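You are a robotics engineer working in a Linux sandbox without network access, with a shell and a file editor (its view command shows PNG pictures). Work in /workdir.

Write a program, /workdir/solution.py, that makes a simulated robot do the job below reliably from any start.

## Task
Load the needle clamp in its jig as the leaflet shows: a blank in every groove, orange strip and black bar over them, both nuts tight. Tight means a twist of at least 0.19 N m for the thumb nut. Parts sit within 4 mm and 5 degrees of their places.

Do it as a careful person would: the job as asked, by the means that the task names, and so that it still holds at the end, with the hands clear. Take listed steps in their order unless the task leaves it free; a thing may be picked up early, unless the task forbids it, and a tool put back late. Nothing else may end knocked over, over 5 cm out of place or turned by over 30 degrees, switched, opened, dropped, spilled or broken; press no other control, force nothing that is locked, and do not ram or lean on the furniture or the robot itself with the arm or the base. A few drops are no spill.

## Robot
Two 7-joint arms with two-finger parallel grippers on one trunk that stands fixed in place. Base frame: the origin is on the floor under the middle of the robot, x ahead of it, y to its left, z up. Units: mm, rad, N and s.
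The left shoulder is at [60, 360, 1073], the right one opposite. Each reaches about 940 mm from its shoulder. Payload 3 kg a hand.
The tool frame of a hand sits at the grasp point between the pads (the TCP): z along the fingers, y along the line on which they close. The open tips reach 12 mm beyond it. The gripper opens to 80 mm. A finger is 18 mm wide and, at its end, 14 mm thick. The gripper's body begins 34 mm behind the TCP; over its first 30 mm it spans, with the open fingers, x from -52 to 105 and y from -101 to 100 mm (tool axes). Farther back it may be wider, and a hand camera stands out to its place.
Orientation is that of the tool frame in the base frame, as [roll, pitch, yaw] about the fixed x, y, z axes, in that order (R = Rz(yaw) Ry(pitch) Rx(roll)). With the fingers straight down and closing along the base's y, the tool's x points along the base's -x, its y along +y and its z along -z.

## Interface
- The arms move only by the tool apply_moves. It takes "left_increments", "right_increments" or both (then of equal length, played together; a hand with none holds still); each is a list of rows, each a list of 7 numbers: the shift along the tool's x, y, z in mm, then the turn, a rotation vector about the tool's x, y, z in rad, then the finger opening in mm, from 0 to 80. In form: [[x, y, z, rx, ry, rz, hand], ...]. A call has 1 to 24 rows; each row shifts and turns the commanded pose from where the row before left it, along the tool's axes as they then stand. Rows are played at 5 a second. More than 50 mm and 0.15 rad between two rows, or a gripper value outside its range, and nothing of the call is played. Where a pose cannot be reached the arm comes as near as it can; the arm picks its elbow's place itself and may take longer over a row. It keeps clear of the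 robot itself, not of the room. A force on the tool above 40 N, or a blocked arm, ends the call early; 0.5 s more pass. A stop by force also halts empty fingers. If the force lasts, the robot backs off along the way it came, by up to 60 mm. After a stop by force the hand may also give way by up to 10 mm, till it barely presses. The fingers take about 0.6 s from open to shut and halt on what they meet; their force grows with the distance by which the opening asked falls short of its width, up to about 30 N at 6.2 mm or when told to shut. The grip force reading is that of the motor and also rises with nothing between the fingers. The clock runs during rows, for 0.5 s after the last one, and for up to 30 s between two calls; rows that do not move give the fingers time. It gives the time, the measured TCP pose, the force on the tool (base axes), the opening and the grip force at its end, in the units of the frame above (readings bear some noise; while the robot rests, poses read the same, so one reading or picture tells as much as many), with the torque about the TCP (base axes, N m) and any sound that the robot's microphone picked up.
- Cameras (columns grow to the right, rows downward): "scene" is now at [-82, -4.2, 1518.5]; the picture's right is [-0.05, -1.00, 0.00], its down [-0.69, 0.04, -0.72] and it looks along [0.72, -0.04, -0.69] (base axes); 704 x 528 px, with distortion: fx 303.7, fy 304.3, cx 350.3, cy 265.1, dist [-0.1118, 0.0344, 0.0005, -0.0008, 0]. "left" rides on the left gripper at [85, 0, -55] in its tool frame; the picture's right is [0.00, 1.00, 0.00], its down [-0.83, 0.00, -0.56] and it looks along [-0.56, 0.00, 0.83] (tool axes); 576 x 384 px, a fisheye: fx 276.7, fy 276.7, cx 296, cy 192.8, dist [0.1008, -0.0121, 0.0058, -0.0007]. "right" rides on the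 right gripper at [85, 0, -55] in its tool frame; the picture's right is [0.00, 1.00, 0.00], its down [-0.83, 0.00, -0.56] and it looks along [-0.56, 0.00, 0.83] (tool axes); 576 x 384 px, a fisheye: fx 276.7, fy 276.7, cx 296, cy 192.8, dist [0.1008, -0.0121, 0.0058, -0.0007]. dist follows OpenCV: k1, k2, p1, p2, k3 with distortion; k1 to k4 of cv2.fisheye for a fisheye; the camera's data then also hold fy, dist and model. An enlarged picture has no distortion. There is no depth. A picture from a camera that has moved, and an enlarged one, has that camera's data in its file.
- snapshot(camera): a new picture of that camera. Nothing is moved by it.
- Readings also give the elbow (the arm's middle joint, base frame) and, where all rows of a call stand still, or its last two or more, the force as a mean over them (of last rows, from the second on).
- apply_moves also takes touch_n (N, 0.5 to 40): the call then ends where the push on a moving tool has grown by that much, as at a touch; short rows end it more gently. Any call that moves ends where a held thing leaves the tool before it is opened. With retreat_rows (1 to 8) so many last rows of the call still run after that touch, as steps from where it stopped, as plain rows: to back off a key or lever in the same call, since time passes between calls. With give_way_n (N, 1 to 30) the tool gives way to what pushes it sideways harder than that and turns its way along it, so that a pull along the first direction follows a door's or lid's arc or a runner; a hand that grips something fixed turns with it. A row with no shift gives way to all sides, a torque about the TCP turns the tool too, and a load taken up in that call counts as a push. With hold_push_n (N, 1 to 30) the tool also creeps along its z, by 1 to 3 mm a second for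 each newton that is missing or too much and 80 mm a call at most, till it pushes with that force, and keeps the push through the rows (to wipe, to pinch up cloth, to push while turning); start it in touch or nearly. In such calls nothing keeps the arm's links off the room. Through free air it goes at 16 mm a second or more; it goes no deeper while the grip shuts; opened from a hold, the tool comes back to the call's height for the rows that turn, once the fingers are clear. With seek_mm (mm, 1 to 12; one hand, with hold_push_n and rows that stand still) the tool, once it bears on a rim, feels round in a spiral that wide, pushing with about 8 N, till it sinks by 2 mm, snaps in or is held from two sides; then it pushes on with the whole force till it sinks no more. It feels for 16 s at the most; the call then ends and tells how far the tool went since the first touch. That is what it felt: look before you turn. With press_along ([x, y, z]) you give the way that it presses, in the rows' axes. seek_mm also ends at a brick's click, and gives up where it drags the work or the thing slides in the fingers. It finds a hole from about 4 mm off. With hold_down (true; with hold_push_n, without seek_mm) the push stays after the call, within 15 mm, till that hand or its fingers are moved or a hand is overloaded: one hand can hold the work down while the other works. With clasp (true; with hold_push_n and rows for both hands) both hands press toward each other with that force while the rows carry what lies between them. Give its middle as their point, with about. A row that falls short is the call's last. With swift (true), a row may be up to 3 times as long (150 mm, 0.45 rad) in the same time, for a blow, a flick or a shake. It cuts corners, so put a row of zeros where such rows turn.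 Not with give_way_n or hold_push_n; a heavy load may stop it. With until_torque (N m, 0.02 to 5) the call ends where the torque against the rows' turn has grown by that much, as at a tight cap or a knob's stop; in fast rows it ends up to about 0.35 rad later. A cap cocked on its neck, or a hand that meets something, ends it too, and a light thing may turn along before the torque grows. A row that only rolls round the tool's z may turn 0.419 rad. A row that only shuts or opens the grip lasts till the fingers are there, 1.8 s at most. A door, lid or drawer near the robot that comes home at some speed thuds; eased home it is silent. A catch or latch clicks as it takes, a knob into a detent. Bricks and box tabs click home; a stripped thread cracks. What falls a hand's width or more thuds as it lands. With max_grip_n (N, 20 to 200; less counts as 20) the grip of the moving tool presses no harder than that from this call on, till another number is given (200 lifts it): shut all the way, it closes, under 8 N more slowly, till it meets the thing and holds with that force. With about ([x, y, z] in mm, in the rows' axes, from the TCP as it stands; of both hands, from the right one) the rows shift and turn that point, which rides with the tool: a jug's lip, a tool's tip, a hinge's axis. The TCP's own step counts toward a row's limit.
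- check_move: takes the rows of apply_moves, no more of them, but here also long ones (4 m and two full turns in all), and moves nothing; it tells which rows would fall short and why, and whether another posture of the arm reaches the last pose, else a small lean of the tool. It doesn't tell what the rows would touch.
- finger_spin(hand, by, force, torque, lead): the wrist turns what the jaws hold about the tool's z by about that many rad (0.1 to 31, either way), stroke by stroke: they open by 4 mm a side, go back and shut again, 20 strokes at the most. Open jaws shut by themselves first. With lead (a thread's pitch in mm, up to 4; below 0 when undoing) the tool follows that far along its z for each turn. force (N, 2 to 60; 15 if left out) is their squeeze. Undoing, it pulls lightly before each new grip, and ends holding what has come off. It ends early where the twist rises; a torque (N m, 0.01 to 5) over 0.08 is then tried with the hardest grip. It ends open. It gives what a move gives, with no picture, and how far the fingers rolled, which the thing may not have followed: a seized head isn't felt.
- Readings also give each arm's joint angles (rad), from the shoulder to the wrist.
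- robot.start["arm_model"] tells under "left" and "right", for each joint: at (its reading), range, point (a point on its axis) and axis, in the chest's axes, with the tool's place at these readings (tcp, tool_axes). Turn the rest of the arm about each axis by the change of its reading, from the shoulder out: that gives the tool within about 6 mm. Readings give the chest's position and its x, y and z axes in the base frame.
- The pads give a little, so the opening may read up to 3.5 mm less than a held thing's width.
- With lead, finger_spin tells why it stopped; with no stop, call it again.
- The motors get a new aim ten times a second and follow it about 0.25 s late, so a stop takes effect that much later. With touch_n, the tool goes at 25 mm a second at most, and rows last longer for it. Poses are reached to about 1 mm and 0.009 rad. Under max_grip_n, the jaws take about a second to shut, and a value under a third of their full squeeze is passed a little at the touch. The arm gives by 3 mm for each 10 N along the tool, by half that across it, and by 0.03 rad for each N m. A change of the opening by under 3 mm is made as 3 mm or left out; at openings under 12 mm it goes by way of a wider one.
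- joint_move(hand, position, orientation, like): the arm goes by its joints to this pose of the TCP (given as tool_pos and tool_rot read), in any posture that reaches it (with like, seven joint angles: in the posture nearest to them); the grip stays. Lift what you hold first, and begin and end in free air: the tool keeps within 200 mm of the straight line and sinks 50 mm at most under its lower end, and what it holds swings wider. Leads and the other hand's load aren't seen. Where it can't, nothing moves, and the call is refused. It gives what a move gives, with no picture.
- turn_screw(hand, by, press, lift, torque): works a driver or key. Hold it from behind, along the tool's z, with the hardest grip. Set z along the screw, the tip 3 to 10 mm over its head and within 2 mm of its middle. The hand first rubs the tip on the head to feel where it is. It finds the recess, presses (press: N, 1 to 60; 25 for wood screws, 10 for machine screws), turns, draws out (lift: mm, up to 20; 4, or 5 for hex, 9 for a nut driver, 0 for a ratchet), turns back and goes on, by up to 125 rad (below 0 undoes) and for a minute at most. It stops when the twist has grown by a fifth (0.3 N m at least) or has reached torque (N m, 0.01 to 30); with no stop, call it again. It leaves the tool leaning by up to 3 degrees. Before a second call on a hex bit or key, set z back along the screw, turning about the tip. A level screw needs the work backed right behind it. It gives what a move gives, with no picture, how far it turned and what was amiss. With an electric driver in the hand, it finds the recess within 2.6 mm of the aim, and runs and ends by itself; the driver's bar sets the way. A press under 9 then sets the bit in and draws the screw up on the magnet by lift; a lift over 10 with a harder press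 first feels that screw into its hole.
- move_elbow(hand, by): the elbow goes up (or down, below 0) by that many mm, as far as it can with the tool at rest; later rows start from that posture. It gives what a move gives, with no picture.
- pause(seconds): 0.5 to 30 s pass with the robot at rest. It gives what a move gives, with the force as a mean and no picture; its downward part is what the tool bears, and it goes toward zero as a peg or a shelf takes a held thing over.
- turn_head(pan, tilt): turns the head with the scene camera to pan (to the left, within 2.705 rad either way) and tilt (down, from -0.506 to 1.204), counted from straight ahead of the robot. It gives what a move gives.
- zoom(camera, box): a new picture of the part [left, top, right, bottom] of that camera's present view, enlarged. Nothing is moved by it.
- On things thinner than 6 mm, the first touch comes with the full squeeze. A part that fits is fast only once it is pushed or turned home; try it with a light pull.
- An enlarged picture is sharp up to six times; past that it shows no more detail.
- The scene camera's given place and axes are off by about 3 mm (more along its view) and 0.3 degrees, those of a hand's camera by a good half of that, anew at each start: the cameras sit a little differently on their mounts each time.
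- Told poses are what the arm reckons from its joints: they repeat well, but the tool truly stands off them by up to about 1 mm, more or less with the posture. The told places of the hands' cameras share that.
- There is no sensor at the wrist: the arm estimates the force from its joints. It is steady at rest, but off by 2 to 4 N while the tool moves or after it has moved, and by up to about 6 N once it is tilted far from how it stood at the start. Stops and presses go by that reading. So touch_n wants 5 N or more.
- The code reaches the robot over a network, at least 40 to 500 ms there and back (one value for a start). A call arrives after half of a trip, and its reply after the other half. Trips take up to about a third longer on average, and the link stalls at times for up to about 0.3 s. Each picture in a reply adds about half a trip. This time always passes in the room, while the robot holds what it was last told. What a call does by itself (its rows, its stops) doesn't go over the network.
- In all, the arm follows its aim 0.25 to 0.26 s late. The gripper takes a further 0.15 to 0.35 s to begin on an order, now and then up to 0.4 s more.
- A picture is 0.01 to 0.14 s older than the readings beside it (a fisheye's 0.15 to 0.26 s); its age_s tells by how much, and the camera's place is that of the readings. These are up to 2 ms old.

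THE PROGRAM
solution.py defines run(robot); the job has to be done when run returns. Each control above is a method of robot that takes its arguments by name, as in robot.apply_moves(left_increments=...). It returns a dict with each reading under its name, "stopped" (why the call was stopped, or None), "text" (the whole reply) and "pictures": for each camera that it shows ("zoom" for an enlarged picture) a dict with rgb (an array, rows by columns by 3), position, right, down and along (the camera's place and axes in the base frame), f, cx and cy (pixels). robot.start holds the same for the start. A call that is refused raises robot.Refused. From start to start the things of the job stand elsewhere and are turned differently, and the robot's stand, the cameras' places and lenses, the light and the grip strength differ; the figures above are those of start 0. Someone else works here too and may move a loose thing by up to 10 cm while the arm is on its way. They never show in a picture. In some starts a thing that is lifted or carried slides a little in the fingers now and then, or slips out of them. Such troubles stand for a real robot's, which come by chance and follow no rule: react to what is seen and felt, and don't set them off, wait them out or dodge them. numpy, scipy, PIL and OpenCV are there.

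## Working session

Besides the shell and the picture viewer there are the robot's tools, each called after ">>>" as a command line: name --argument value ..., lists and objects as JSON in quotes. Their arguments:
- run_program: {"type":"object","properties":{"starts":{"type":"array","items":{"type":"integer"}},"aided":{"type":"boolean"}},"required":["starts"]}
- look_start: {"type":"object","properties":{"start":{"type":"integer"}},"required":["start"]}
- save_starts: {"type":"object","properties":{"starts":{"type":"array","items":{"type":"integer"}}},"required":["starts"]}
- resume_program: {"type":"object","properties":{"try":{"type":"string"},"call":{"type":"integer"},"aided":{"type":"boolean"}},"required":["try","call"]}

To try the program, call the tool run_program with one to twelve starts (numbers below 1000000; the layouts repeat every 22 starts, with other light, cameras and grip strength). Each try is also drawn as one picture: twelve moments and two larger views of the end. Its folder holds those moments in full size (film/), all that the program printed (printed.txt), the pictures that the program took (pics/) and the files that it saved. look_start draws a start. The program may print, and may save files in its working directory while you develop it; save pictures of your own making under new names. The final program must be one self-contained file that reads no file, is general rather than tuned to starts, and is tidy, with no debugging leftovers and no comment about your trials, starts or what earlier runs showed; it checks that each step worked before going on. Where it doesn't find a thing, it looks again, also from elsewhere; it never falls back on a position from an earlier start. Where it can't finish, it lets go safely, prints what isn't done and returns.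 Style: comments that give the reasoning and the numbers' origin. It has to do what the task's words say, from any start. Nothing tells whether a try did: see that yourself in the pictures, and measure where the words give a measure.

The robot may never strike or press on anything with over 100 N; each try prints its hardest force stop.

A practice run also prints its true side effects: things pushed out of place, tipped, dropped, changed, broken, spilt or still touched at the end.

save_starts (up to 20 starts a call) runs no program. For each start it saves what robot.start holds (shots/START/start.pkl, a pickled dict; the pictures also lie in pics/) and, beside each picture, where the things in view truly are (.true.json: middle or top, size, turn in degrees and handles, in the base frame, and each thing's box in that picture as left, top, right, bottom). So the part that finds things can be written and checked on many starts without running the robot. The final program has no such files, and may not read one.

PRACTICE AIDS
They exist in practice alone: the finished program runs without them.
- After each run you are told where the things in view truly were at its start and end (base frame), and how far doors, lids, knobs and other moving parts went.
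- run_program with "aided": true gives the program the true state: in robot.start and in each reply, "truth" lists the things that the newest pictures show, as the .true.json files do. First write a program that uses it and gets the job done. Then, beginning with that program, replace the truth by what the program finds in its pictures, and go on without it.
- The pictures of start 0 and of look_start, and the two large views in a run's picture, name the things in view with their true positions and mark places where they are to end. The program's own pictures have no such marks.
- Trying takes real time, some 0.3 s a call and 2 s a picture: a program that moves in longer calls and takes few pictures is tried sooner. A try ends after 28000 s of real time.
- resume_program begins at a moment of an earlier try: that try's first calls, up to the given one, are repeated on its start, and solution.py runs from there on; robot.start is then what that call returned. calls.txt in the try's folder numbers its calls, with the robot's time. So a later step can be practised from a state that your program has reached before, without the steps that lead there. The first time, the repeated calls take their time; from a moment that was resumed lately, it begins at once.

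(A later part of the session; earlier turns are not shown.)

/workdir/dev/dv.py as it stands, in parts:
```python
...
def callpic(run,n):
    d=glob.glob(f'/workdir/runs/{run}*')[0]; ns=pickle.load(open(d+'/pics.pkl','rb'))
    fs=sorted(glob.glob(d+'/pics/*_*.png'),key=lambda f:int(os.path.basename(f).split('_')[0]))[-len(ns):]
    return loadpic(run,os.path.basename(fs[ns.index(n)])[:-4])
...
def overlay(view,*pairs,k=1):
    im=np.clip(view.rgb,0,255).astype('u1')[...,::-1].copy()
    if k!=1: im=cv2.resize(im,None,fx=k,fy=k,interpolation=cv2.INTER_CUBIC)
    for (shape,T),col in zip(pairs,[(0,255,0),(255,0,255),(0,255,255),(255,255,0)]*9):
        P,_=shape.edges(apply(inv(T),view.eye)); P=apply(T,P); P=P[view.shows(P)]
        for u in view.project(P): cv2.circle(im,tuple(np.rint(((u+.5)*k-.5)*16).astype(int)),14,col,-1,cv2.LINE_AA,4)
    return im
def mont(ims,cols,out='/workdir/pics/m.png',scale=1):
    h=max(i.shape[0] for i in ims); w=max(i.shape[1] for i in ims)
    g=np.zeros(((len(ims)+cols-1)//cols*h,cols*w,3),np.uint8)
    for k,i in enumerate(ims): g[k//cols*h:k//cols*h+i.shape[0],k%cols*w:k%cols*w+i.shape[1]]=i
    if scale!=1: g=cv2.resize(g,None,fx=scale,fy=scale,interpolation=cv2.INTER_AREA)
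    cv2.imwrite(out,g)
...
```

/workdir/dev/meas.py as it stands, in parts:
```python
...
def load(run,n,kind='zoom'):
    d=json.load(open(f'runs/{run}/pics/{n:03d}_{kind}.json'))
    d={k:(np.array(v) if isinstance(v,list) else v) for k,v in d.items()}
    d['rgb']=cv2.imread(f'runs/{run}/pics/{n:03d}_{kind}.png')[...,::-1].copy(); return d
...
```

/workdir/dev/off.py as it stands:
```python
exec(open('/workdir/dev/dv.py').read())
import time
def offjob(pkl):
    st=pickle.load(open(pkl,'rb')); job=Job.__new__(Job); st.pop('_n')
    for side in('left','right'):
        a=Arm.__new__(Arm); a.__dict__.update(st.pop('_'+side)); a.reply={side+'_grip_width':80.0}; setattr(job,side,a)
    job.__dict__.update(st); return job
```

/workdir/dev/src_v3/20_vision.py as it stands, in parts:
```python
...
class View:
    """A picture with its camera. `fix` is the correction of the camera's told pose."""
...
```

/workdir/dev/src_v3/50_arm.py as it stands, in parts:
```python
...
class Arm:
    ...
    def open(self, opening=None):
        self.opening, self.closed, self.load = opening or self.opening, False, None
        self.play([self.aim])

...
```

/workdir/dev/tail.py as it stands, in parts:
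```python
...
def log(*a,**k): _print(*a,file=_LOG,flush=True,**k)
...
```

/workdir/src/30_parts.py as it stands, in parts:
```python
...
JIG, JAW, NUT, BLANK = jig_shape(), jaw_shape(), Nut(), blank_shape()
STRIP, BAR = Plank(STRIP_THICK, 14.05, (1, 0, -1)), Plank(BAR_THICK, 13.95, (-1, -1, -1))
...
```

>>> run_program --starts '[66,67,68,69,70,71,72,73]' --aided true

```text
start 66: the program ran to its end; ended at 1450 s after 544 calls; force stops 1, the hardest at 40 N; side effects: none; picture: runs/027_start66/film.png
truly, at the start (base frame, mm): grooved clamp jaw middle [639.0, -316.0, 761.0], turned -78.0 degrees; needle blank middle [709.0, 307.0, 762.0], turned -90.0 degrees; needle blank middle [710.0, 289.0, 762.0], turned -90.0 degrees; needle blank middle [711.0, 271.0, 762.0], turned -90.0 degrees; needle blank middle [708.0, 253.0, 762.0], turned -90.0 degrees; needle blank middle [709.0, 235.0, 762.0], turned -90.0 degrees; needle blank middle [710.0, 217.0, 762.0], turned -90.0 degrees; needle blank middle [708.0, 199.0, 762.0], turned -90.0 degrees; needle blank middle [709.0, 181.0, 762.0], turned -90.0 degrees; needle blank middle [710.0, 163.0, 762.0], turned -90.0 degrees; needle blank middle [708.0, 145.0, 762.0], turned -90.0 degrees; pressure strip middle [748.0, -381.0, 763.0], turned -95.0 degrees; clamp bar middle [807.0, -386.0, 765.0], turned -95.0 degrees; thumb nut middle [877.0, -288.0, 746.0], turned -110.0 degrees; thumb nut middle [899.0, -339.0, 746.0], turned -83.0 degrees; blank pallet middle [709.0, 226.0, 752.0], turned -90.0 degrees
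truly, at the end (base frame, mm): grooved clamp jaw middle [816.0, -50.0, 771.0], turned -90.0 degrees; needle blank middle [777.0, -130.0, 764.0], turned -90.0 degrees; needle blank middle [777.0, -113.0, 764.0], turned -90.0 degrees; needle blank middle [778.0, -94.0, 764.0], turned -90.0 degrees; needle blank middle [778.0, -77.0, 764.0], turned -90.0 degrees; needle blank middle [777.0, -58.0, 764.0], turned -90.0 degrees; needle blank middle [777.0, -41.0, 764.0], turned 90.0 degrees; needle blank middle [776.0, -22.0, 764.0], turned -90.0 degrees; needle blank middle [777.0, -5.0, 764.0], turned -90.0 degrees; needle blank middle [777.0, 14.0, 764.0], turned 90.0 degrees; needle blank middle [777.0, 32.0, 764.0], turned -90.0 degrees; pressure strip middle [807.0, -50.0, 768.0], turned -90.0 degrees; clamp bar middle [807.0, -49.0, 776.0], turned -90.0 degrees; thumb nut middle [807.0, -160.0, 787.0], turned -132.0 degrees; thumb nut middle [807.0, 60.0, 787.0], turned -105.0 degrees; blank pallet middle [709.0, 226.0, 752.0], turned -90.0 degrees
#0 drops {'jaw': (0, 0.74), 'strip': (0, 0.67), 'bar': (0, 0.46), 'nut': (3, 0.61)}
#40 right stopped in row 13 (right hand): the force on the tool passed its limit at 40 N (the readings are from after the stop); the commanded pose is now the m
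#40 dropped jaw near [818. -49. 820.]
#41 Mishap: it stuck.
#48 Mishap: the jaw is not where it was.
#225 dropped strip near [ 800. -122.  818.]
#226 Mishap: the strip slipped out of the right hand.
#282 Mishap: the bar is not where it was.
#300 dropped bar near [ 801. -248.  820.]
#301 Mishap: the bar slipped out of the right hand.
#316 Mishap: there is no room to take the bar.
#393 dropped nut 1 near [715. -14. 824.]
#394 Mishap: the nut 1 slipped out of the left hand.
#544 The clamp is loaded. The nuts took 0.27 and 0.29 N m.

start 67: the program ran to its end; ended at 994 s after 358 calls; force stops 0; side effects: nc nut on the floor; picture: runs/027_start67/film.png
truly, at the start (base frame, mm): grooved clamp jaw middle [623.0, -386.0, 761.0], turned -93.0 degrees; needle blank middle [672.0, 339.0, 762.0], turned -64.0 degrees; needle blank middle [681.0, 323.0, 762.0], turned -64.0 degrees; needle blank middle [690.0, 307.0, 762.0], turned -64.0 degrees; needle blank middle [696.0, 290.0, 762.0], turned -64.0 degrees; needle blank middle [705.0, 275.0, 762.0], turned -64.0 degrees; needle blank middle [714.0, 259.0, 762.0], turned -64.0 degrees; needle blank middle [720.0, 242.0, 762.0], turned -64.0 degrees; needle blank middle [729.0, 226.0, 762.0], turned -64.0 degrees; needle blank middle [738.0, 211.0, 762.0], turned -64.0 degrees; needle blank middle [744.0, 194.0, 762.0], turned -64.0 degrees; pressure strip middle [718.0, -319.0, 763.0], turned -85.0 degrees; clamp bar middle [778.0, -314.0, 765.0], turned -85.0 degrees; thumb nut middle [851.0, -274.0, 746.0], turned -97.0 degrees; thumb nut middle [907.0, -269.0, 746.0], turned -80.0 degrees; blank pallet middle [709.0, 267.0, 752.0], turned -64.0 degrees
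truly, at the end (base frame, mm): grooved clamp jaw middle [816.0, -50.0, 771.0], turned -90.0 degrees; needle blank middle [776.0, -131.0, 764.0], turned -90.0 degrees; needle blank middle [776.0, -113.0, 764.0], turned -90.0 degrees; needle blank middle [775.0, -95.0, 764.0], turned -90.0 degrees; needle blank middle [776.0, -77.0, 764.0], turned -90.0 degrees; needle blank middle [775.0, -59.0, 764.0], turned -90.0 degrees; needle blank middle [775.0, -41.0, 764.0], turned -90.0 degrees; needle blank middle [776.0, -23.0, 764.0], turned -90.0 degrees; needle blank middle [775.0, -5.0, 764.0], turned -90.0 degrees; needle blank middle [776.0, 13.0, 764.0], turned -90.0 degrees; needle blank middle [776.0, 31.0, 764.0], turned -90.0 degrees; pressure strip middle [807.0, -50.0, 768.0], turned -90.0 degrees; clamp bar middle [807.0, -49.0, 776.0], turned -90.0 degrees; thumb nut middle [807.0, -160.0, 787.0], turned -124.0 degrees; thumb nut middle [111.0, -853.0, 6.0], turned 160.0 degrees; strip rest middle [748.0, -317.0, 750.0], turned -85.0 degrees
#0 drops {'blank': (9, 0.49), 'nut': (3, 0.61)}
#179 dropped blank near [768.  86. 823.]
#180 Mishap: the blank slipped out of the left hand.
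#311 dropped nut 1 near [752.   1. 823.]
#312 Mishap: the nut 1 slipped out of the left hand.
#348 reach
#348 Mishap: the right hand didn't get where it was sent (it fell short).
#349 reach
#349 Mishap: the right hand didn't get where it was sent (it fell short).
#350 reach
#350 Mishap: the right hand didn't get where it was sent (it fell short).
#351 reach
#351 Mishap: the right hand didn't get where it was sent (it fell short).
#352 reach
#352 Mishap: the right hand didn't get where it was sent (it fell short).
#352 Stopped: the right hand didn't get where it was sent (it fell short).
#353 reach
#353 Mishap: the right hand didn't get where it was sent (it fell short).
#354 reach
#354 Mishap: the right hand didn't get where it was sent (it fell short).
#355 reach
#355 Mishap: the right hand didn't get where it was sent (it fell short).
#356 reach
#356 Mishap: the right hand didn't get where it was sent (it fell short).
#357 reach
#357 Mishap: the right hand didn't get where it was sent (it fell short).
#358 reach
#358 Mishap: the right hand didn't get where it was sent (it fell short).
#358 Stopped: the right hand didn't get where it was sent (it fell short).
#358 Not done: nut 1 is not in place; nut 0 is not tight; nut 1 is not tight.

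start 68: the program ran to its end; ended at 1349 s after 472 calls; force stops 0; side effects: none; picture: runs/027_start68/film.png
truly, at the start (base frame, mm): grooved clamp jaw middle [613.0, -396.0, 761.0], turned -79.0 degrees; needle blank middle [799.0, 318.0, 762.0], turned -88.0 degrees; needle blank middle [800.0, 300.0, 762.0], turned -88.0 degrees; needle blank middle [802.0, 282.0, 762.0], turned -88.0 degrees; needle blank middle [801.0, 264.0, 762.0], turned -88.0 degrees; needle blank middle [802.0, 246.0, 762.0], turned -88.0 degrees; needle blank middle [804.0, 228.0, 762.0], turned -88.0 degrees; needle blank middle [803.0, 210.0, 762.0], turned -88.0 degrees; needle blank middle [805.0, 192.0, 762.0], turned -88.0 degrees; needle blank middle [806.0, 174.0, 762.0], turned -88.0 degrees; needle blank middle [805.0, 156.0, 762.0], turned -88.0 degrees; pressure strip middle [734.0, -316.0, 763.0], turned -94.0 degrees; clamp bar middle [794.0, -320.0, 765.0], turned -94.0 degrees; thumb nut middle [904.0, -159.0, 746.0], turned -104.0 degrees; thumb nut middle [902.0, -345.0, 746.0], turned -92.0 degrees; strip rest middle [764.0, -318.0, 750.0], turned -94.0 degrees
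truly, at the end (base frame, mm): grooved clamp jaw middle [816.0, -50.0, 771.0], turned -90.0 degrees; needle blank middle [776.0, -131.0, 764.0], turned -90.0 degrees; needle blank middle [775.0, -113.0, 764.0], turned -90.0 degrees; needle blank middle [777.0, -95.0, 764.0], turned -90.0 degrees; needle blank middle [777.0, -77.0, 764.0], turned -90.0 degrees; needle blank middle [776.0, -59.0, 764.0], turned -90.0 degrees; needle blank middle [776.0, -41.0, 764.0], turned -90.0 degrees; needle blank middle [775.0, -23.0, 764.0], turned -90.0 degrees; needle blank middle [776.0, -5.0, 764.0], turned -90.0 degrees; needle blank middle [776.0, 13.0, 764.0], turned -90.0 degrees; needle blank middle [777.0, 31.0, 764.0], turned -90.0 degrees; pressure strip middle [807.0, -51.0, 768.0], turned -91.0 degrees; clamp bar middle [807.0, -49.0, 776.0], turned -90.0 degrees; thumb nut middle [807.0, 60.0, 787.0], turned -132.0 degrees; thumb nut middle [807.0, -160.0, 787.0], turned -118.0 degrees; strip rest middle [764.0, -318.0, 750.0], turned -94.0 degrees
#0 drops {'blank': (1, 0.83), 'nut': (0, 0.39)}
#53 dropped nut 1 near [ 787. -112.  819.]
#54 Mishap: the nut 1 slipped out of the right hand.
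#117 dropped blank near [ 774. -108.  823.]
#118 Mishap: the blank slipped out of the left hand.
#472 The clamp is loaded. The nuts took 0.23 and 0.26 N m.

start 69: the program ran to its end; ended at 546 s after 248 calls; force stops 0; side effects: none; picture: runs/027_start69/film.png
truly, at the start (base frame, mm): grooved clamp jaw middle [599.0, -357.0, 761.0], turned -82.0 degrees; needle blank middle [632.0, 301.0, 762.0], turned -58.0 degrees; needle blank middle [643.0, 286.0, 762.0], turned -58.0 degrees; needle blank middle [653.0, 271.0, 762.0], turned -58.0 degrees; needle blank middle [661.0, 255.0, 762.0], turned -58.0 degrees; needle blank middle [672.0, 240.0, 762.0], turned -58.0 degrees; needle blank middle [682.0, 226.0, 762.0], turned -58.0 degrees; needle blank middle [690.0, 209.0, 762.0], turned -58.0 degrees; needle blank middle [700.0, 195.0, 762.0], turned -58.0 degrees; needle blank middle [711.0, 180.0, 762.0], turned -58.0 degrees; needle blank middle [719.0, 164.0, 762.0], turned -58.0 degrees; pressure strip middle [723.0, -358.0, 763.0], turned -92.0 degrees; clamp bar middle [783.0, -360.0, 765.0], turned -92.0 degrees; thumb nut middle [845.0, -298.0, 746.0], turned -90.0 degrees; thumb nut middle [892.0, -275.0, 746.0], turned -82.0 degrees; blank pallet middle [676.0, 233.0, 752.0], turned -58.0 degrees
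truly, at the end (base frame, mm): grooved clamp jaw middle [816.0, -50.0, 771.0], turned -90.0 degrees; needle blank middle [777.0, -131.0, 764.0], turned -90.0 degrees; needle blank middle [775.0, -113.0, 764.0], turned -90.0 degrees; needle blank middle [751.0, -12.0, 769.0], turned 76.0 degrees; needle blank middle [775.0, -95.0, 764.0], turned -90.0 degrees; needle blank middle [776.0, -77.0, 764.0], turned -90.0 degrees; needle blank middle [778.0, -59.0, 764.0], turned -90.0 degrees; needle blank middle [777.0, -41.0, 764.0], turned -90.0 degrees; needle blank middle [777.0, -25.0, 765.0], turned -91.0 degrees; needle blank middle [716.0, 183.0, 762.0], turned -58.0 degrees; needle blank middle [720.0, 164.0, 762.0], turned -58.0 degrees; pressure strip middle [723.0, -358.0, 763.0], turned -92.0 degrees; clamp bar middle [783.0, -360.0, 765.0], turned -92.0 degrees; thumb nut middle [845.0, -298.0, 746.0], turned -90.0 degrees; thumb nut middle [892.0, -275.0, 746.0], turned -82.0 degrees; blank pallet middle [677.0, 232.0, 752.0], turned -58.0 degrees
#0 drops {'blank': (2, 0.77), 'nut': (0, 0.63)}
#76 dropped blank near [780. -93. 824.]
#77 Mishap: the blank slipped out of the left hand.
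#162 Mishap: the left hand didn't get where it was sent (it fell short).
#163 Mishap: the left hand didn't get where it was sent (it fell short).
#193 Mishap: the blank met something on its way into the groove.
#209 Mishap: the blank met something on its way into the groove.
#225 Mishap: the blank met something on its way into the groove.
#241 Mishap: the blank met something on its way into the groove.
#241 Stopped: the blank met something on its way into the groove.
#248 Not done: blank in groove 7 is not in place; blank in groove 8 is not in place; blank in groove 9 is not in place; strip is not in place; bar is not in place; nut 0 is not in place; nut 1 is not in place; nut 0 is not tight; nut 1 is not tight.

start 70: the program ran to its end; ended at 863 s after 343 calls; force stops 0; side effects: none; picture: runs/027_start70/film.png
truly, at the start (base frame, mm): grooved clamp jaw middle [632.0, -376.0, 761.0], turned -102.0 degrees; needle blank middle [753.0, 361.0, 762.0], turned -98.0 degrees; needle blank middle [751.0, 343.0, 762.0], turned -98.0 degrees; needle blank middle [750.0, 325.0, 762.0], turned -98.0 degrees; needle blank middle [745.0, 307.0, 762.0], turned -98.0 degrees; needle blank middle [743.0, 289.0, 762.0], turned -98.0 degrees; needle blank middle [742.0, 271.0, 762.0], turned -98.0 degrees; needle blank middle [737.0, 254.0, 762.0], turned -98.0 degrees; needle blank middle [736.0, 236.0, 762.0], turned -98.0 degrees; needle blank middle [734.0, 218.0, 762.0], turned -98.0 degrees; needle blank middle [730.0, 200.0, 762.0], turned -98.0 degrees; pressure strip middle [737.0, -356.0, 763.0], turned -86.0 degrees; clamp bar middle [797.0, -352.0, 765.0], turned -86.0 degrees; thumb nut middle [929.0, -276.0, 746.0], turned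 -104.0 degrees; thumb nut middle [879.0, -311.0, 746.0], turned -79.0 degrees; strip rest middle [767.0, -354.0, 750.0], turned -86.0 degrees
truly, at the end (base frame, mm): grooved clamp jaw middle [816.0, -50.0, 771.0], turned -90.0 degrees; needle blank middle [776.0, -130.0, 763.0], turned -90.0 degrees; needle blank middle [777.0, -113.0, 763.0], turned -90.0 degrees; needle blank middle [776.0, -94.0, 763.0], turned -90.0 degrees; needle blank middle [775.0, -77.0, 763.0], turned -90.0 degrees; needle blank middle [776.0, -59.0, 763.0], turned 90.0 degrees; needle blank middle [776.0, -41.0, 763.0], turned -90.0 degrees; needle blank middle [777.0, -23.0, 763.0], turned -90.0 degrees; needle blank middle [775.0, -5.0, 763.0], turned -90.0 degrees; needle blank middle [778.0, 13.0, 763.0], turned -90.0 degrees; needle blank middle [777.0, 31.0, 763.0], turned -89.0 degrees; pressure strip middle [808.0, -49.0, 768.0], turned -90.0 degrees; clamp bar middle [808.0, -49.0, 776.0], turned -90.0 degrees; thumb nut middle [932.0, -318.0, 746.0], turned 112.0 degrees; thumb nut middle [879.0, -311.0, 746.0], turned -79.0 degrees; blank pallet middle [742.0, 280.0, 752.0], turned -98.0 degrees
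#0 drops {'jaw': (0, 0.39), 'blank': (7, 0.39), 'nut': (0, 0.29)}
#38 dropped jaw near [ 694. -268.  819.]
#39 Mishap: the jaw slipped out of the right hand.
#167 dropped blank near [758. 118. 822.]
#168 Mishap: the blank slipped out of the left hand.
#239 right stopped in row 5 (right hand): the held thing left the tool; the commanded pose is now the measured one
#239 Mishap: the strip slipped out of the right hand.
#302 dropped nut 0 near [ 861. -226.  820.]
#303 Mishap: the nut 0 slipped out of the right hand.
#320 right stopped in row 4 (right hand): the held thing left the tool; the commanded pose is now the measured one
#320 Mishap: the nut 0 slipped out of the right hand.
#329 Mishap: there is no room to take the nut 0.
#333 Mishap: there is no room to take the nut 0.
#337 Mishap: there is no room to take the nut 0.
#341 Mishap: there is no room to take the nut 0.
#341 Stopped: there is no room to take the nut 0.
#343 Not done: nut 0 is not in place; nut 1 is not in place; nut 0 is not tight; nut 1 is not tight.

start 71: the program ran to its end; ended at 1333 s after 460 calls; force stops 0; side effects: none; picture: runs/027_start71/film.png
truly, at the start (base frame, mm): grooved clamp jaw middle [643.0, -288.0, 761.0], turned -91.0 degrees; needle blank middle [639.0, 316.0, 762.0], turned -58.0 degrees; needle blank middle [649.0, 301.0, 762.0], turned -58.0 degrees; needle blank middle [660.0, 287.0, 762.0], turned -58.0 degrees; needle blank middle [668.0, 270.0, 762.0], turned -58.0 degrees; needle blank middle [678.0, 255.0, 762.0], turned -58.0 degrees; needle blank middle [689.0, 241.0, 762.0], turned -58.0 degrees; needle blank middle [696.0, 224.0, 762.0], turned -58.0 degrees; needle blank middle [707.0, 210.0, 762.0], turned -58.0 degrees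; needle blank middle [717.0, 195.0, 762.0], turned -58.0 degrees; needle blank middle [725.0, 179.0, 762.0], turned -58.0 degrees; pressure strip middle [735.0, -354.0, 763.0], turned -77.0 degrees; clamp bar middle [794.0, -341.0, 765.0], turned -77.0 degrees; thumb nut middle [904.0, -280.0, 746.0], turned -64.0 degrees; thumb nut middle [925.0, -372.0, 746.0], turned -78.0 degrees; blank pallet middle [683.0, 248.0, 752.0], turned -58.0 degrees
truly, at the end (base frame, mm): grooved clamp jaw middle [816.0, -50.0, 771.0], turned -90.0 degrees; needle blank middle [776.0, -131.0, 764.0], turned -90.0 degrees; needle blank middle [776.0, -113.0, 764.0], turned -90.0 degrees; needle blank middle [775.0, -95.0, 764.0], turned -90.0 degrees; needle blank middle [775.0, -77.0, 764.0], turned -90.0 degrees; needle blank middle [775.0, -59.0, 764.0], turned -90.0 degrees; needle blank middle [777.0, -41.0, 764.0], turned -90.0 degrees; needle blank middle [777.0, -23.0, 764.0], turned -90.0 degrees; needle blank middle [777.0, -5.0, 764.0], turned -90.0 degrees; needle blank middle [776.0, 13.0, 764.0], turned -90.0 degrees; needle blank middle [775.0, 31.0, 764.0], turned -90.0 degrees; pressure strip middle [807.0, -51.0, 768.0], turned -90.0 degrees; clamp bar middle [807.0, -49.0, 776.0], turned -90.0 degrees; thumb nut middle [807.0, -160.0, 787.0], turned -86.0 degrees; thumb nut middle [807.0, 60.0, 787.0], turned 37.0 degrees; blank pallet middle [683.0, 247.0, 752.0], turned -58.0 degrees
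#0 drops {'blank': (9, 0.54), 'nut': (1, 0.37)}
#169 dropped blank near [762.  81. 823.]
#170 Mishap: the blank slipped out of the left hand.
#258 dropped nut 1 near [ 826. -287.  818.]
#259 Mishap: the nut 1 slipped out of the right hand.
#285 Mishap: the nut 0 is not where it was.
#460 The clamp is loaded. The nuts took 0.31 and 0.25 N m.

start 72: the program ran to its end; ended at 1241 s after 501 calls; force stops 0; side effects: none; picture: runs/027_start72/film.png
truly, at the start (base frame, mm): grooved clamp jaw middle [654.0, -393.0, 761.0], turned -86.0 degrees; needle blank middle [800.0, 351.0, 762.0], turned -107.0 degrees; needle blank middle [796.0, 334.0, 762.0], turned -107.0 degrees; needle blank middle [792.0, 316.0, 762.0], turned -107.0 degrees; needle blank middle [785.0, 299.0, 762.0], turned -107.0 degrees; needle blank middle [781.0, 282.0, 762.0], turned -107.0 degrees; needle blank middle [776.0, 264.0, 762.0], turned -107.0 degrees; needle blank middle [769.0, 248.0, 762.0], turned -107.0 degrees; needle blank middle [765.0, 230.0, 762.0], turned -107.0 degrees; needle blank middle [761.0, 213.0, 762.0], turned -107.0 degrees; needle blank middle [754.0, 196.0, 762.0], turned -107.0 degrees; pressure strip middle [756.0, -337.0, 763.0], turned -91.0 degrees; clamp bar middle [815.0, -338.0, 765.0], turned -91.0 degrees; thumb nut middle [936.0, -271.0, 746.0], turned -96.0 degrees; thumb nut middle [910.0, -333.0, 746.0], turned -93.0 degrees; blank pallet middle [778.0, 273.0, 752.0], turned -107.0 degrees
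truly, at the end (base frame, mm): grooved clamp jaw middle [816.0, -50.0, 771.0], turned -90.0 degrees; needle blank middle [777.0, -131.0, 764.0], turned -90.0 degrees; needle blank middle [777.0, -113.0, 764.0], turned -90.0 degrees; needle blank middle [777.0, -95.0, 764.0], turned -90.0 degrees; needle blank middle [777.0, -77.0, 764.0], turned -90.0 degrees; needle blank middle [777.0, -59.0, 764.0], turned -90.0 degrees; needle blank middle [776.0, -41.0, 764.0], turned -90.0 degrees; needle blank middle [776.0, -23.0, 764.0], turned -90.0 degrees; needle blank middle [777.0, -5.0, 764.0], turned -90.0 degrees; needle blank middle [778.0, 13.0, 764.0], turned -90.0 degrees; needle blank middle [777.0, 31.0, 764.0], turned -90.0 degrees; pressure strip middle [808.0, -50.0, 768.0], turned -90.0 degrees; clamp bar middle [807.0, -50.0, 776.0], turned -90.0 degrees; thumb nut middle [807.0, 60.0, 787.0], turned 176.0 degrees; thumb nut middle [807.0, -160.0, 787.0], turned -126.0 degrees; blank pallet middle [778.0, 274.0, 752.0], turned -107.0 degrees
#0 drops {'nut': (1, 0.55)}
#218 right stopped in row 6 (right hand): the held thing left the tool; the commanded pose is now the measured one
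#218 Mishap: the bar slipped out of the right hand.
#260 Mishap: the bar doesn't lie in its place.
#298 dropped nut 1 near [ 708. -154.  818.]
#299 Mishap: the nut 1 slipped out of the right hand.
#501 The clamp is loaded. The nuts took 0.46 and 0.45 N m.

start 73: the program ran to its end; ended at 794 s after 291 calls; force stops 0; side effects: none; picture: runs/027_start73/film.png
truly, at the start (base frame, mm): grooved clamp jaw middle [649.0, -374.0, 761.0], turned -89.0 degrees; needle blank middle [667.0, 305.0, 762.0], turned -67.0 degrees; needle blank middle [675.0, 289.0, 762.0], turned -67.0 degrees; needle blank middle [683.0, 273.0, 762.0], turned -67.0 degrees; needle blank middle [688.0, 255.0, 762.0], turned -67.0 degrees; needle blank middle [696.0, 239.0, 762.0], turned -67.0 degrees; needle blank middle [704.0, 223.0, 762.0], turned -67.0 degrees; needle blank middle [709.0, 206.0, 762.0], turned -67.0 degrees; needle blank middle [717.0, 189.0, 762.0], turned -67.0 degrees; needle blank middle [725.0, 173.0, 762.0], turned -67.0 degrees; needle blank middle [730.0, 156.0, 762.0], turned -67.0 degrees; pressure strip middle [749.0, -347.0, 763.0], turned -96.0 degrees; clamp bar middle [809.0, -353.0, 765.0], turned -96.0 degrees; thumb nut middle [922.0, -210.0, 746.0], turned -94.0 degrees; thumb nut middle [916.0, -329.0, 746.0], turned -91.0 degrees; blank pallet middle [700.0, 231.0, 752.0], turned -67.0 degrees
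truly, at the end (base frame, mm): grooved clamp jaw middle [816.0, -50.0, 771.0], turned -90.0 degrees; needle blank middle [775.0, -131.0, 763.0], turned -90.0 degrees; needle blank middle [777.0, -113.0, 763.0], turned -90.0 degrees; needle blank middle [776.0, -95.0, 763.0], turned -90.0 degrees; needle blank middle [775.0, -77.0, 763.0], turned -90.0 degrees; needle blank middle [776.0, -59.0, 763.0], turned -90.0 degrees; needle blank middle [775.0, -42.0, 763.0], turned -90.0 degrees; needle blank middle [776.0, -23.0, 763.0], turned -90.0 degrees; needle blank middle [776.0, -5.0, 763.0], turned -90.0 degrees; needle blank middle [776.0, 13.0, 763.0], turned -90.0 degrees; needle blank middle [776.0, 31.0, 763.0], turned -90.0 degrees; pressure strip middle [807.0, -51.0, 768.0], turned -90.0 degrees; clamp bar middle [806.0, -51.0, 776.0], turned -90.0 degrees; thumb nut middle [834.0, -159.0, 771.0], turned -92.0 degrees; thumb nut middle [916.0, -329.0, 746.0], turned -91.0 degrees; blank pallet middle [699.0, 233.0, 752.0], turned -68.0 degrees
#0 drops {'blank': (5, 0.24), 'nut': (0, 0.52)}
#125 dropped blank near [707. 188. 823.]
#126 Mishap: the blank slipped out of the left hand.
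#259 dropped nut 0 near [ 741. -110.  819.]
#260 Mishap: the nut 0 slipped out of the right hand.
#275 Mishap: there is no room to take the nut 0.
#280 Mishap: there is no room to take the nut 0.
#283 Mishap: there is no room to take the nut 0.
#286 Mishap: there is no room to take the nut 0.
#289 Mishap: there is no room to take the nut 0.
#289 Stopped: there is no room to take the nut 0.
#291 Not done: nut 0 is not in place; nut 1 is not in place; nut 0 is not tight; nut 1 is not tight.
```

```bash
cd /workdir && cat > dev/lg.sh <<'E'
#!/bin/bash
# lg.sh run from to : the log between two calls, without the bulk of the fits
awk -v a=$2 -v b=$3 '/^#[0-9]+ /{n=substr($1,2)+0} n>=a && n<=b' /workdir/runs/$1/log.txt | grep -v "${4:-fit NUT\|fit BLANK\|TRUTH\|gleams\|TEXT}" | sed 's/ q \[.*//; s/stopped in row/stop/; s/apply_ //' | cut -c1-${5:-150}
E
chmod +x dev/lg.sh; dev/lg.sh 027_start70 302 334; grep TRUTH runs/027_start70/log.txt | tail -12 | grep -o 'mb nut[^;]*' | uniq | tr '\n' ';'
```

```text
#302 t736 r rows7  -> [ 795.4 -176.   819.5] w34.6 g0 F[-1.8 -0.9  0.7] 
!! dropped nut 0 near [ 861. -226.  820.]
#303 t737 r rows1  -> [ 795.4 -176.1  819.5] w0.0 g21 F[-1.9 -1.5  1. ] 
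!! Mishap: the nut 0 slipped out of the right hand.
#304 t738 r rows2  -> [ 795.6 -175.3  859.5] w0.0 g21 F[-1.5 -1.8  1.8] 
== checkpoint fetch_nut_nut0 call 304 real 917 s
#305 t740 r rows3  -> [ 710.7 -175.7  853.3] w79.9 g0 F[-1.8 -0.1  1.3] 
   find_in ('nut 0', 306, False, '')
#308 t750 r rows24  -> [ 499.6 -252.5  945.2] w79.9 g0 F[-2.   0.4  2. ] 
#309 t754 r rows13  -> [ 499.4 -329.3 1037.8] w79.9 g0 F[-1.7  0.7  0.6] 
   find_in ('nut 0', 310, True, '[ 929.21 -277.71  739.88] [0. 0. 0.]')
#313 t768 r rows24  -> [ 499.3 -303.9  919.4] w38.6 g0 F[-1.  -1.5  1.4] 
#314 t772 r rows19  -> [ 925.3 -277.3  799.3] w38.6 g0 F[-1.2 -0.9  0.3] 
#316 t774 r rows2  -> [ 924.5 -276.1  779. ] w38.6 g0 F[-1.2 -1.6  1.5] 
#317 t778 r rows17 {'touch_n': 7.0} -> [ 925.  -276.4  755.2] w38.6 g0 F[-1.9 -0.7  2.5] 
#318 t780 r rows1  -> [ 925.  -276.5  755.2] w24.8 g26 F[-2.4 -1.6  2.8] 
#319 t782 r rows5  -> [ 925.4 -276.1  767.3] w24.8 g26 F[-2.1  0.  -0.9] 
#320 t783 r rows16  -> [ 898.8 -255.1  817.8] w0.0 g18 F[-2.1 -0.6  0.9] stop 4 (right hand): the held thing left the tool; the commanded pose is now 
!! right stop 4 (right hand): the held thing left the tool; the commanded pose is now the measured one
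!! Mishap: the nut 0 slipped out of the right hand.
#321 t785 r rows2  -> [ 898.7 -254.8  858.2] w0.0 g19 F[-1.1 -0.5  1.4] 
== checkpoint fetch_nut_nut0 call 321 real 972 s
#322 t786 r rows4  -> [ 788.6 -255.7  853.5] w79.9 g0 F[-1.9 -1.4  1.2] 
   find_in ('nut 0', 323, True, '[ 933.02 -318.92  752.48] [-179.25   16.46    0.  ]')
#326 t796 r rows3  -> [ 789.3 -318.2  854.4] w79.9 g0 F[-1.8  0.5  0.4] 
   find_in ('nut 0', 327, True, '[ 933.21 -318.46  752.48] [179.11  17.88  -0.  ]')
   find_in ('nut 1', 327, True, '[ 879.8  -311.04  739.88] [0. 0. 0.]')
!! Mishap: there is no room to take the nut 0.
== checkpoint fetch_nut_nut0 call 329 real 1010 s
#330 t812 r rows2  -> [ 789.3 -318.2  854.1] w79.9 g0 F[-1.5  0.4  0.3] 
   find_in ('nut 0', 331, True, '[ 933.14 -318.57  752.48] [179.66  11.09  -0.  ]')
   find_in ('nut 1', 331, True, '[ 879.76 -311.09  739.88] [0. 0. 0.]')
!! Mishap: there is no room to take the nut 0.
== checkpoint fetch_nut_nut0 call 333 real 1032 s
#334 t825 r rows2  -> [ 789.2 -318.1  853.3] w79.9 g0 F[-1.8 -1.2  1.3] 
   find_in ('nut 0', 335, True, '[ 933.02 -318.46  752.48] [176.85  33.51  -0.  ]')
   find_in ('nut 1', 335, True, '[ 879.54 -311.04  739.88] [0. 0. 0.]')
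!! Mishap: there is no room to take the nut 0.
== checkpoint fetch_nut_nut0 call 337 real 1053 s
mb nut [929.0, -276.0, 746.0] y-104.0 t0;mb nut [879.0, -311.0, 746.0] y-79.0 t0;mb nut [929.0, -276.0, 746.0] y-104.0 t0;mb nut [879.0, -311.0, 746.0] y-79.0 t0;mb nut [929.0, -276.0, 746.0] y-104.0 t0;mb nut [879.0, -311.0, 746.0] y-79.0 t0;mb nut [932.0, -318.0, 746.0] y112.0 t180;mb nut [879.0, -311.0, 746.0] y-79.0 t0;mb nut [932.0, -318.0, 746.0] y112.0 t180;mb nut [879.0, -311.0, 746.0] y-79.0 t0;mb nut [932.0, -318.0, 746.0] y112.0 t180;mb nut [879.0, -311.0, 746.0] y-79.0 t0;mb nut [932.0, -318.0, 746.0] y112.0 t180;mb nut [879.0, -311.0, 746.0] y-79.0 t0;mb nut [932.0, -318.0, 746.0] y112.0 t180;mb nut [879.0, -311.0, 746.0] y-79.0 t0;mb nut [932.0, -318.0, 746.0] y112.0 t180;mb nut [879.0, -311.0, 746.0] y-79.0 t0;mb nut [932.0, -318.0, 746.0] y112.0 t180;mb nut [879.0, -311.0, 746.0] y-79.0 t0;mb nut [932.0, -318.0, 746.0] y112.0 t180;mb nut [879.0, -311.0, 746.0] y-79.0 t0;mb nut [932.0, -318.0, 746.0] y112.0 t180;mb nut [879.0, -311.0, 746.0] y-79.0 t0;
```

```bash
cd /workdir && dev/lg.sh 027_start67 340 350 'fit \|TRUTH' 420 | tail -12; grep '^#34[5-8]' runs/027_start67/log.txt | grep -o '^#... \|q \[.*' | tr '\n' ' '; echo; echo ==69; dev/lg.sh 027_start69 77 100 | head -20;  dev/lg.sh 027_start69 152 165
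```

```text
#349 t985 r rows9  -> [ 510.4 -231.5  980.2] w80.0 g0 F[0.8 0.6 0. ] 
    TEXT right hand out of reach, approached as far as the arm can: row 1 (row 1: joint 6, 7 at its end (1 is at the shoulder); short by 8.0 mm and 0.07 rad) | right joints allow a turn about the tool's z of: [0.0, -5.76] torque [-0.03, 0.35, -0.14]
!! reach
!! Mishap: the right hand didn't get where it was sent (it fell short).
== checkpoint run_down_nut1 call 349 real 1499 s
== checkpoint fetch_nut_nut1 call 349 real 1499 s
#350 t986 r rows9  -> [ 509.8 -237.9  981.7] w80.0 g0 F[-0.1  0.6 -0.6] 
    TEXT right hand out of reach, approached as far as the arm can: row 1 (row 1: joint 6, 7 at its end (1 is at the shoulder); short by 8.0 mm and 0.07 rad) | right joints allow a turn about the tool's z of: [0.0, -5.934] torque [-0.05, 0.14, -0.22]
!! reach
!! Mishap: the right hand didn't get where it was sent (it fell short).
== checkpoint run_down_nut1 call 350 real 1499 s
== checkpoint fetch_nut_nut1 call 350 real 1499 s
#345  q [ 1.6  1.  -1.2  1.8 -2.1 -0.5  0. ] #348  q [ 1.4  0.3 -1.2  2.1 -2.7 -0.6  2.1] 
==69
#77 t165 l rows1  -> [780.4 -93.1 804.2] w0.0 g31 F[-1.2  0.5  0.7] 
!! Mishap: the blank slipped out of the left hand.
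#78 t166 l rows2  -> [781.1 -93.1 844.3] w0.0 g31 F[-1.1  1.4 -0.8] 
== checkpoint load_blank call 78 real 283 s
#79 t171 l rows24  -> [692.5 -27.1 848.9] w80.0 g0 F[-0.4  1.3 -0.1] 
#80 t174 l rows10  -> [691.8  39.2 855.3] w80.0 g0 F[-0.4  1.4 -0.3] 
   fit shape [81] [816.67 -50.04 749.61] [-0.13 -0.33  0.11] q0.94 moved [-0.    0.1   0.51] 184:0.84 2538:0.94 233:0.97
#82 t177 l rows5  -> [ 692.6 -141.2  854.9] w80.0 g0 F[-0.3  0.5 -1. ] 
   fit shape [83] [817.53 -50.15 748.1 ] [-0.2  -0.31  0.05] q0.89 moved [-0.14 -0.11 -0.01] 224:0.99 2541:0.88 189:0.88
#84 t183 l rows24  -> [ 508.9  310.6 1030.6] w80.0 g0 F[-0.3  0.8 -0.9] 
#85 t184 l rows2  -> [ 501.8  330.4 1038.6] w80.0 g0 F[-0.3  1.1 -1.8] 
#86 t186 joint_ l rows0 {'position': [501.8, 330.4, 1038.6], 'orientation': [-3.14, 0.271, 3.142], 'like': [0.0, -0.457, 0.0, 2.642, 0.0, 0.66, 0.0]} 
#87 t191 r rows24  -> [ 680.1 -103.5  859.1] w79.8 g0 F[-2.5  0.8 -0.6] 
#88 t192 r rows2  -> [687.6 -94.9 851.9] w79.8 g0 F[-2.1 -0.6 -0.2] 
   find_in ('blank', 89, True, '[767.78 -26.15 766.03] [-0.14  4.36  3.48]')
#91 t201 r rows3  -> [680.3 -25.9 851.5] w79.8 g0 F[-2.   0.4 -1.1] 
   find_in ('blank', 92, True, '[ 775.59 -128.14  769.65] [0.  0.  0.6]')
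#98 t237 r rows24  -> [ 507.6 -317.1 1029.3] w79.8 g0 F[-0.5 -0.2  1. ] 
#99 t238 r rows2  -> [ 500.3 -329.5 1037.2] w79.8 g0 F[-1.   1.1 -0.5] 
#100 t241 l rows10  -> [657.4 256.  804.1] w9.4 g0 F[-1.3 -0.7  0.2] 
#152 t329 l rows11  -> [694.8 195.3 803. ] w10.3 g0 F[-0.4  0.3 -0.4] 
   fit PALLET [153] [674.28 230.69 740.66] [-0.42  0.15 32.09] q0.70 moved [-0.7   0.14  0.11] 383:0.70
#154 t330 l rows3  -> [702.4 199.4 794.2] w10.3 g0 F[-1.1  1.4 -0.4] 
#155 t334 l rows17 {'touch_n': 7.0} -> [702.5 199.2 770.9] w10.3 g0 F[-2.3  1.   0.5] 
#156 t335 l rows1  -> [702.5 199.3 770.9] w1.6 g40 F[-2.3  1.5  0.6] 
#157 t337 l rows5  -> [701.9 199.5 782.1] w1.6 g40 F[-0.6  0.9 -1. ] 
#158 t340 l rows12  -> [781.3 -22.2 803.8] w1.6 g40 F[-1.   0.2 -0.7] 
   fit shape [159] [816.05 -49.97 748.78] [-0.12  0.28  0.02] q0.84 moved [-0.19 -0.19 -0.38] 100:0.91 1986:0.85 152:0.76
#160 t342 l rows2  -> [781.5 -21.4 789.3] w1.6 g40 F[-0.5  0.6  0. ] 
#161 t344 l rows10 {'touch_n': 7.0} -> [781.8 -22.2 781.6] w1.6 g40 F[0.  1.1 5.6] 
#162 t346 l rows1  -> [781.8 -22.3 783.2] w7.1 g0 F[-0.2  1.2  1.3] 
!! Mishap: the left hand didn't get where it was sent (it fell short).
== checkpoint load_blank call 162 real 505 s
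#163 t352 l rows24  -> [691.9   9.4 829.7] w80.0 g0 F[-0.2  1.1 -0.9] 
!! Mishap: the left hand didn't get where it was sent (it fell short).
== checkpoint load_blank call 163 real 509 s
#164 t355 l rows12  -> [691.9  39.6 854.1] w80.0 g0 F[-0.1  1.  -0.6] 
   fit shape [165] [816.87 -50.12 749.61] [-0.19 -0.3   0.17] q0.92 moved [-0.17 -0.15 -0.67] 184:0.83 2536:0.92 233:0.99
```

```bash
cd /workdir && echo ==72; dev/lg.sh 027_start72 218 275 'TRUTH\|TEXT\|fit BAR.*q0.[0-5]\|fit NUT\|fit REST' | awk '/#24[0-9]|#25|#26/{f=1} f' | head -40; echo; dev/lg.sh 027_start66 38 41 'x^' 300
```

```text
==72
#243 t487 r rows24  -> [ 700.  -285.1  862.6] w39.4 g0 F[-2.3  0.   0.1] 
#244 t492 r rows21  -> [ 815.1 -284.2  870.6] w39.4 g0 F[-1.5  0.1 -2.3] 
   fit BAR [245] [ 815.26 -284.12  759.49] [ 4.49 -7.59  0.11] q0.63 moved [-0.32  0.97 -2.84] 43:0.56 495:0.96 37:0.84
#246 t493 r rows3  -> [ 812.9 -285.1  796.7] w39.4 g0 F[-2.6 -0.1 -2. ] 
#247 t497 r rows17 {'touch_n': 7.0} -> [ 813.7 -284.8  772.9] w39.4 g0 F[-1.2 -0.3  0.3] 
#248 t498 r rows1  -> [ 813.7 -284.8  773. ] w28.2 g44 F[-0.7 -0.4  0.6] 
#249 t500 r rows5  -> [ 813.7 -284.8  784.9] w28.2 g44 F[-1.4 -1.4 -4.2] 
#250 t503 r rows11  -> [807.8 -49.1 813.6] w28.2 g44 F[-0.1 -1.5 -2.8] 
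   fit BAR [251] [807.87 -49.47 798.89] [ 2.22 -0.35  0.13] q0.94 moved [ 0.19  0.02 -0.99] 156:0.94
   fit shape [251] [816.06 -50.4  751.11] [ 0.04 -0.61  0.01] q0.87 moved [-0.07 -0.11  0.52] 1016:0.87 39:0.74
   see_held [-7.25  0.19 13.94] [113.46 113.38  25.4 ]
#252 t505 r rows2  -> [806.3 -48.8 814.1] w28.2 g45 F[-3.5 -0.6 -1.5] 
   fit BAR [253] [806.45 -49.66 799.13] [-0.   -0.55  0.13] q0.92 moved [ 0.07  0.   -0.5 ] 157:0.92
   fit shape [253] [816.08 -50.25 751.12] [-0.05 -0.5   0.02] q0.72 moved [0.02 0.15 0.01] 1038:0.88 32:0.59
   see_held [-7.47  0.25 14.39] [113.53 113.46  25.33]
#254 t508 r rows2  -> [807.3 -48.8 816.1] w28.2 g44 F[-1.9 -0.6 -2.6] 
#255 t513 r rows21 {'touch_n': 9.0} -> [807.6 -48.6 786.9] w28.2 g44 F[-0.9 -1.4 -1.7] 
#256 t514 r rows1  -> [807.5 -49.4 787.2] w39.1 g0 F[0.  0.3 1.2] 
#257 t515 r rows3  -> [807.9 -49.1 856.9] w39.1 g0 F[-0.3 -0.3 -0.5] 
#258 t521 r rows24  -> [700.8 -49.9 856. ] w79.7 g0 F[-2.5 -0.4 -0.7] 
#259 t526 r rows22  -> [719.3 -49.6 855.2] w79.7 g0 F[-3.7 -1.5 -1.3] 
   fit shape [260] [816.86 -49.9  750.03] [ 0.17 -0.36  0.01] q0.76 moved [-0.22 -0.15  0.41] 139:0.93 1925:0.74 136:0.90
!! Mishap: the bar doesn't lie in its place.
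== checkpoint install_bar call 260 real 748 s
#261 t528 r rows2  -> [719.1 -49.2 854. ] w79.7 g0 F[-3.7 -1.4 -0.4] 
   fit BAR [263] [807.5  -50.85 773.85] [  0.53 -10.45   0.21] q0.60 moved [ 1.32 -0.73 -1.3 ] 28:0.46 390:0.98 33:0.55
   find_in ('bar', 262, False, '')
#273 t555 r rows24  -> [ 500.6 -189.2  947.8] w79.7 g0 F[-2.1 -1.2 -0.4] 
#274 t559 r rows15  -> [ 500.4 -329.3 1039.8] w79.7 g0 F[-2.7  0.4 -0.7] 
   fit BAR [277] [818.92 -46.19 762.34] [ 2.8  -0.68  4.03] q0.66 moved [-0.36  0.37 -0.77] 10:0.40 228:0.65 19:0.89
   fit BAR [278] [807.2  -51.19 770.74] [ 0.13 -0.25  0.28] q0.69 moved [-0.84 -0.26  0.  ] 27:0.59 342:0.71 25:0.72
   fit BAR [278] [876.99  19.18 714.19] [3.02 1.31 1.53] q0.75 moved [ 0.3  -0.3  -0.09] 9:0.78 23:0.74
   fit BAR [278] [807.75 -50.79 770.28] [0.21 0.   0.38] q0.69 moved [-1.07 -0.36 -0.27] 27:0.59 324:0.75 25:0.72
   fit BAR [279] [807.41 -50.93 770.31] [0.16 0.2  0.33] q0.69 moved [-0.52 -0.6  -0.1 ] 27:0.59 326:0.74 24:0.75
   find_in ('bar', 275, True, '[807.2  -51.19 770.74] [0.   0.   0.28]')
== checkpoint fetch_nut_nut0 call 279 real 828 s

#38 t104 r rows1  -> [ 638.9 -315.6  756.1] w52.1 g32 F[1.4 1.5 1.3] 
#39 t106 r rows5  -> [ 639.3 -315.9  768.3] w52.1 g32 F[-0.4  1.  -6.9] 
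#40 t109 r rows13  -> [816.4 -49.8 782.6] w61.0 g0 F[-1.   0.6  1.2] stop 13 (right hand): the force on the tool passed its limit at 40 N (the readings are from after the stop); the commanded pose is now the measured one
!! right stop 13 (right hand): the force on the tool passed its limit at 40 N (the readings are from after the stop); the commanded pose is now the m
!! dropped jaw near [818. -49. 820.]
#41 t111 r rows1  -> [816.6 -49.6 782.8] w16.7 g32 F[-0.5  0.4  0.3] 
!! Mishap: it stuck.
```

```bash
cd /workdir && grep 'fit .* \[260\]' runs/027_start72/log.txt | cut -c1-150; grep -h -B1 'checkpoint fetch_nut_nut0' runs/02[67]_start*/log.txt | grep 'fit BAR' | grep -o 'q0.*' | cut -c1-5 | tr '\n' ' '; cat > dev/t4.py <<'E'
exec(open('/workdir/dev/off.py').read())
F=pickle.load(open('/workdir/runs/027_start72/fits.pkl','rb'))
fix,T=[(dict(vs)[260],T) for vs,nm,T,q in F if 260 in dict(vs)][-1]
v=View(callpic('027_start72',260),fix)
a=overlay(v,k=3)[:480,200:1500]; b=overlay(v,(BAR,T),k=3)[:480,200:1500]
mont([np.clip(a*1.6,0,255).astype('u1'),b],1)
E
python dev/t4.py
```

```text
   fit shape [260] [816.86 -49.9  750.03] [ 0.17 -0.36  0.01] q0.76 moved [-0.22 -0.15  0.41] 139:0.93 1925:0.74 136:0.90
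   fit BAR [260] [807.03 -49.52 771.17] [ 0.12 -0.52  0.15] q0.53 moved [0.51 0.02 0.  ] 386:0.56
q0.63 q0.67 q0.87 q0.83 q0.77 q0.82 q0.83 q0.91 q0.67 q0.71 q0.78 
```

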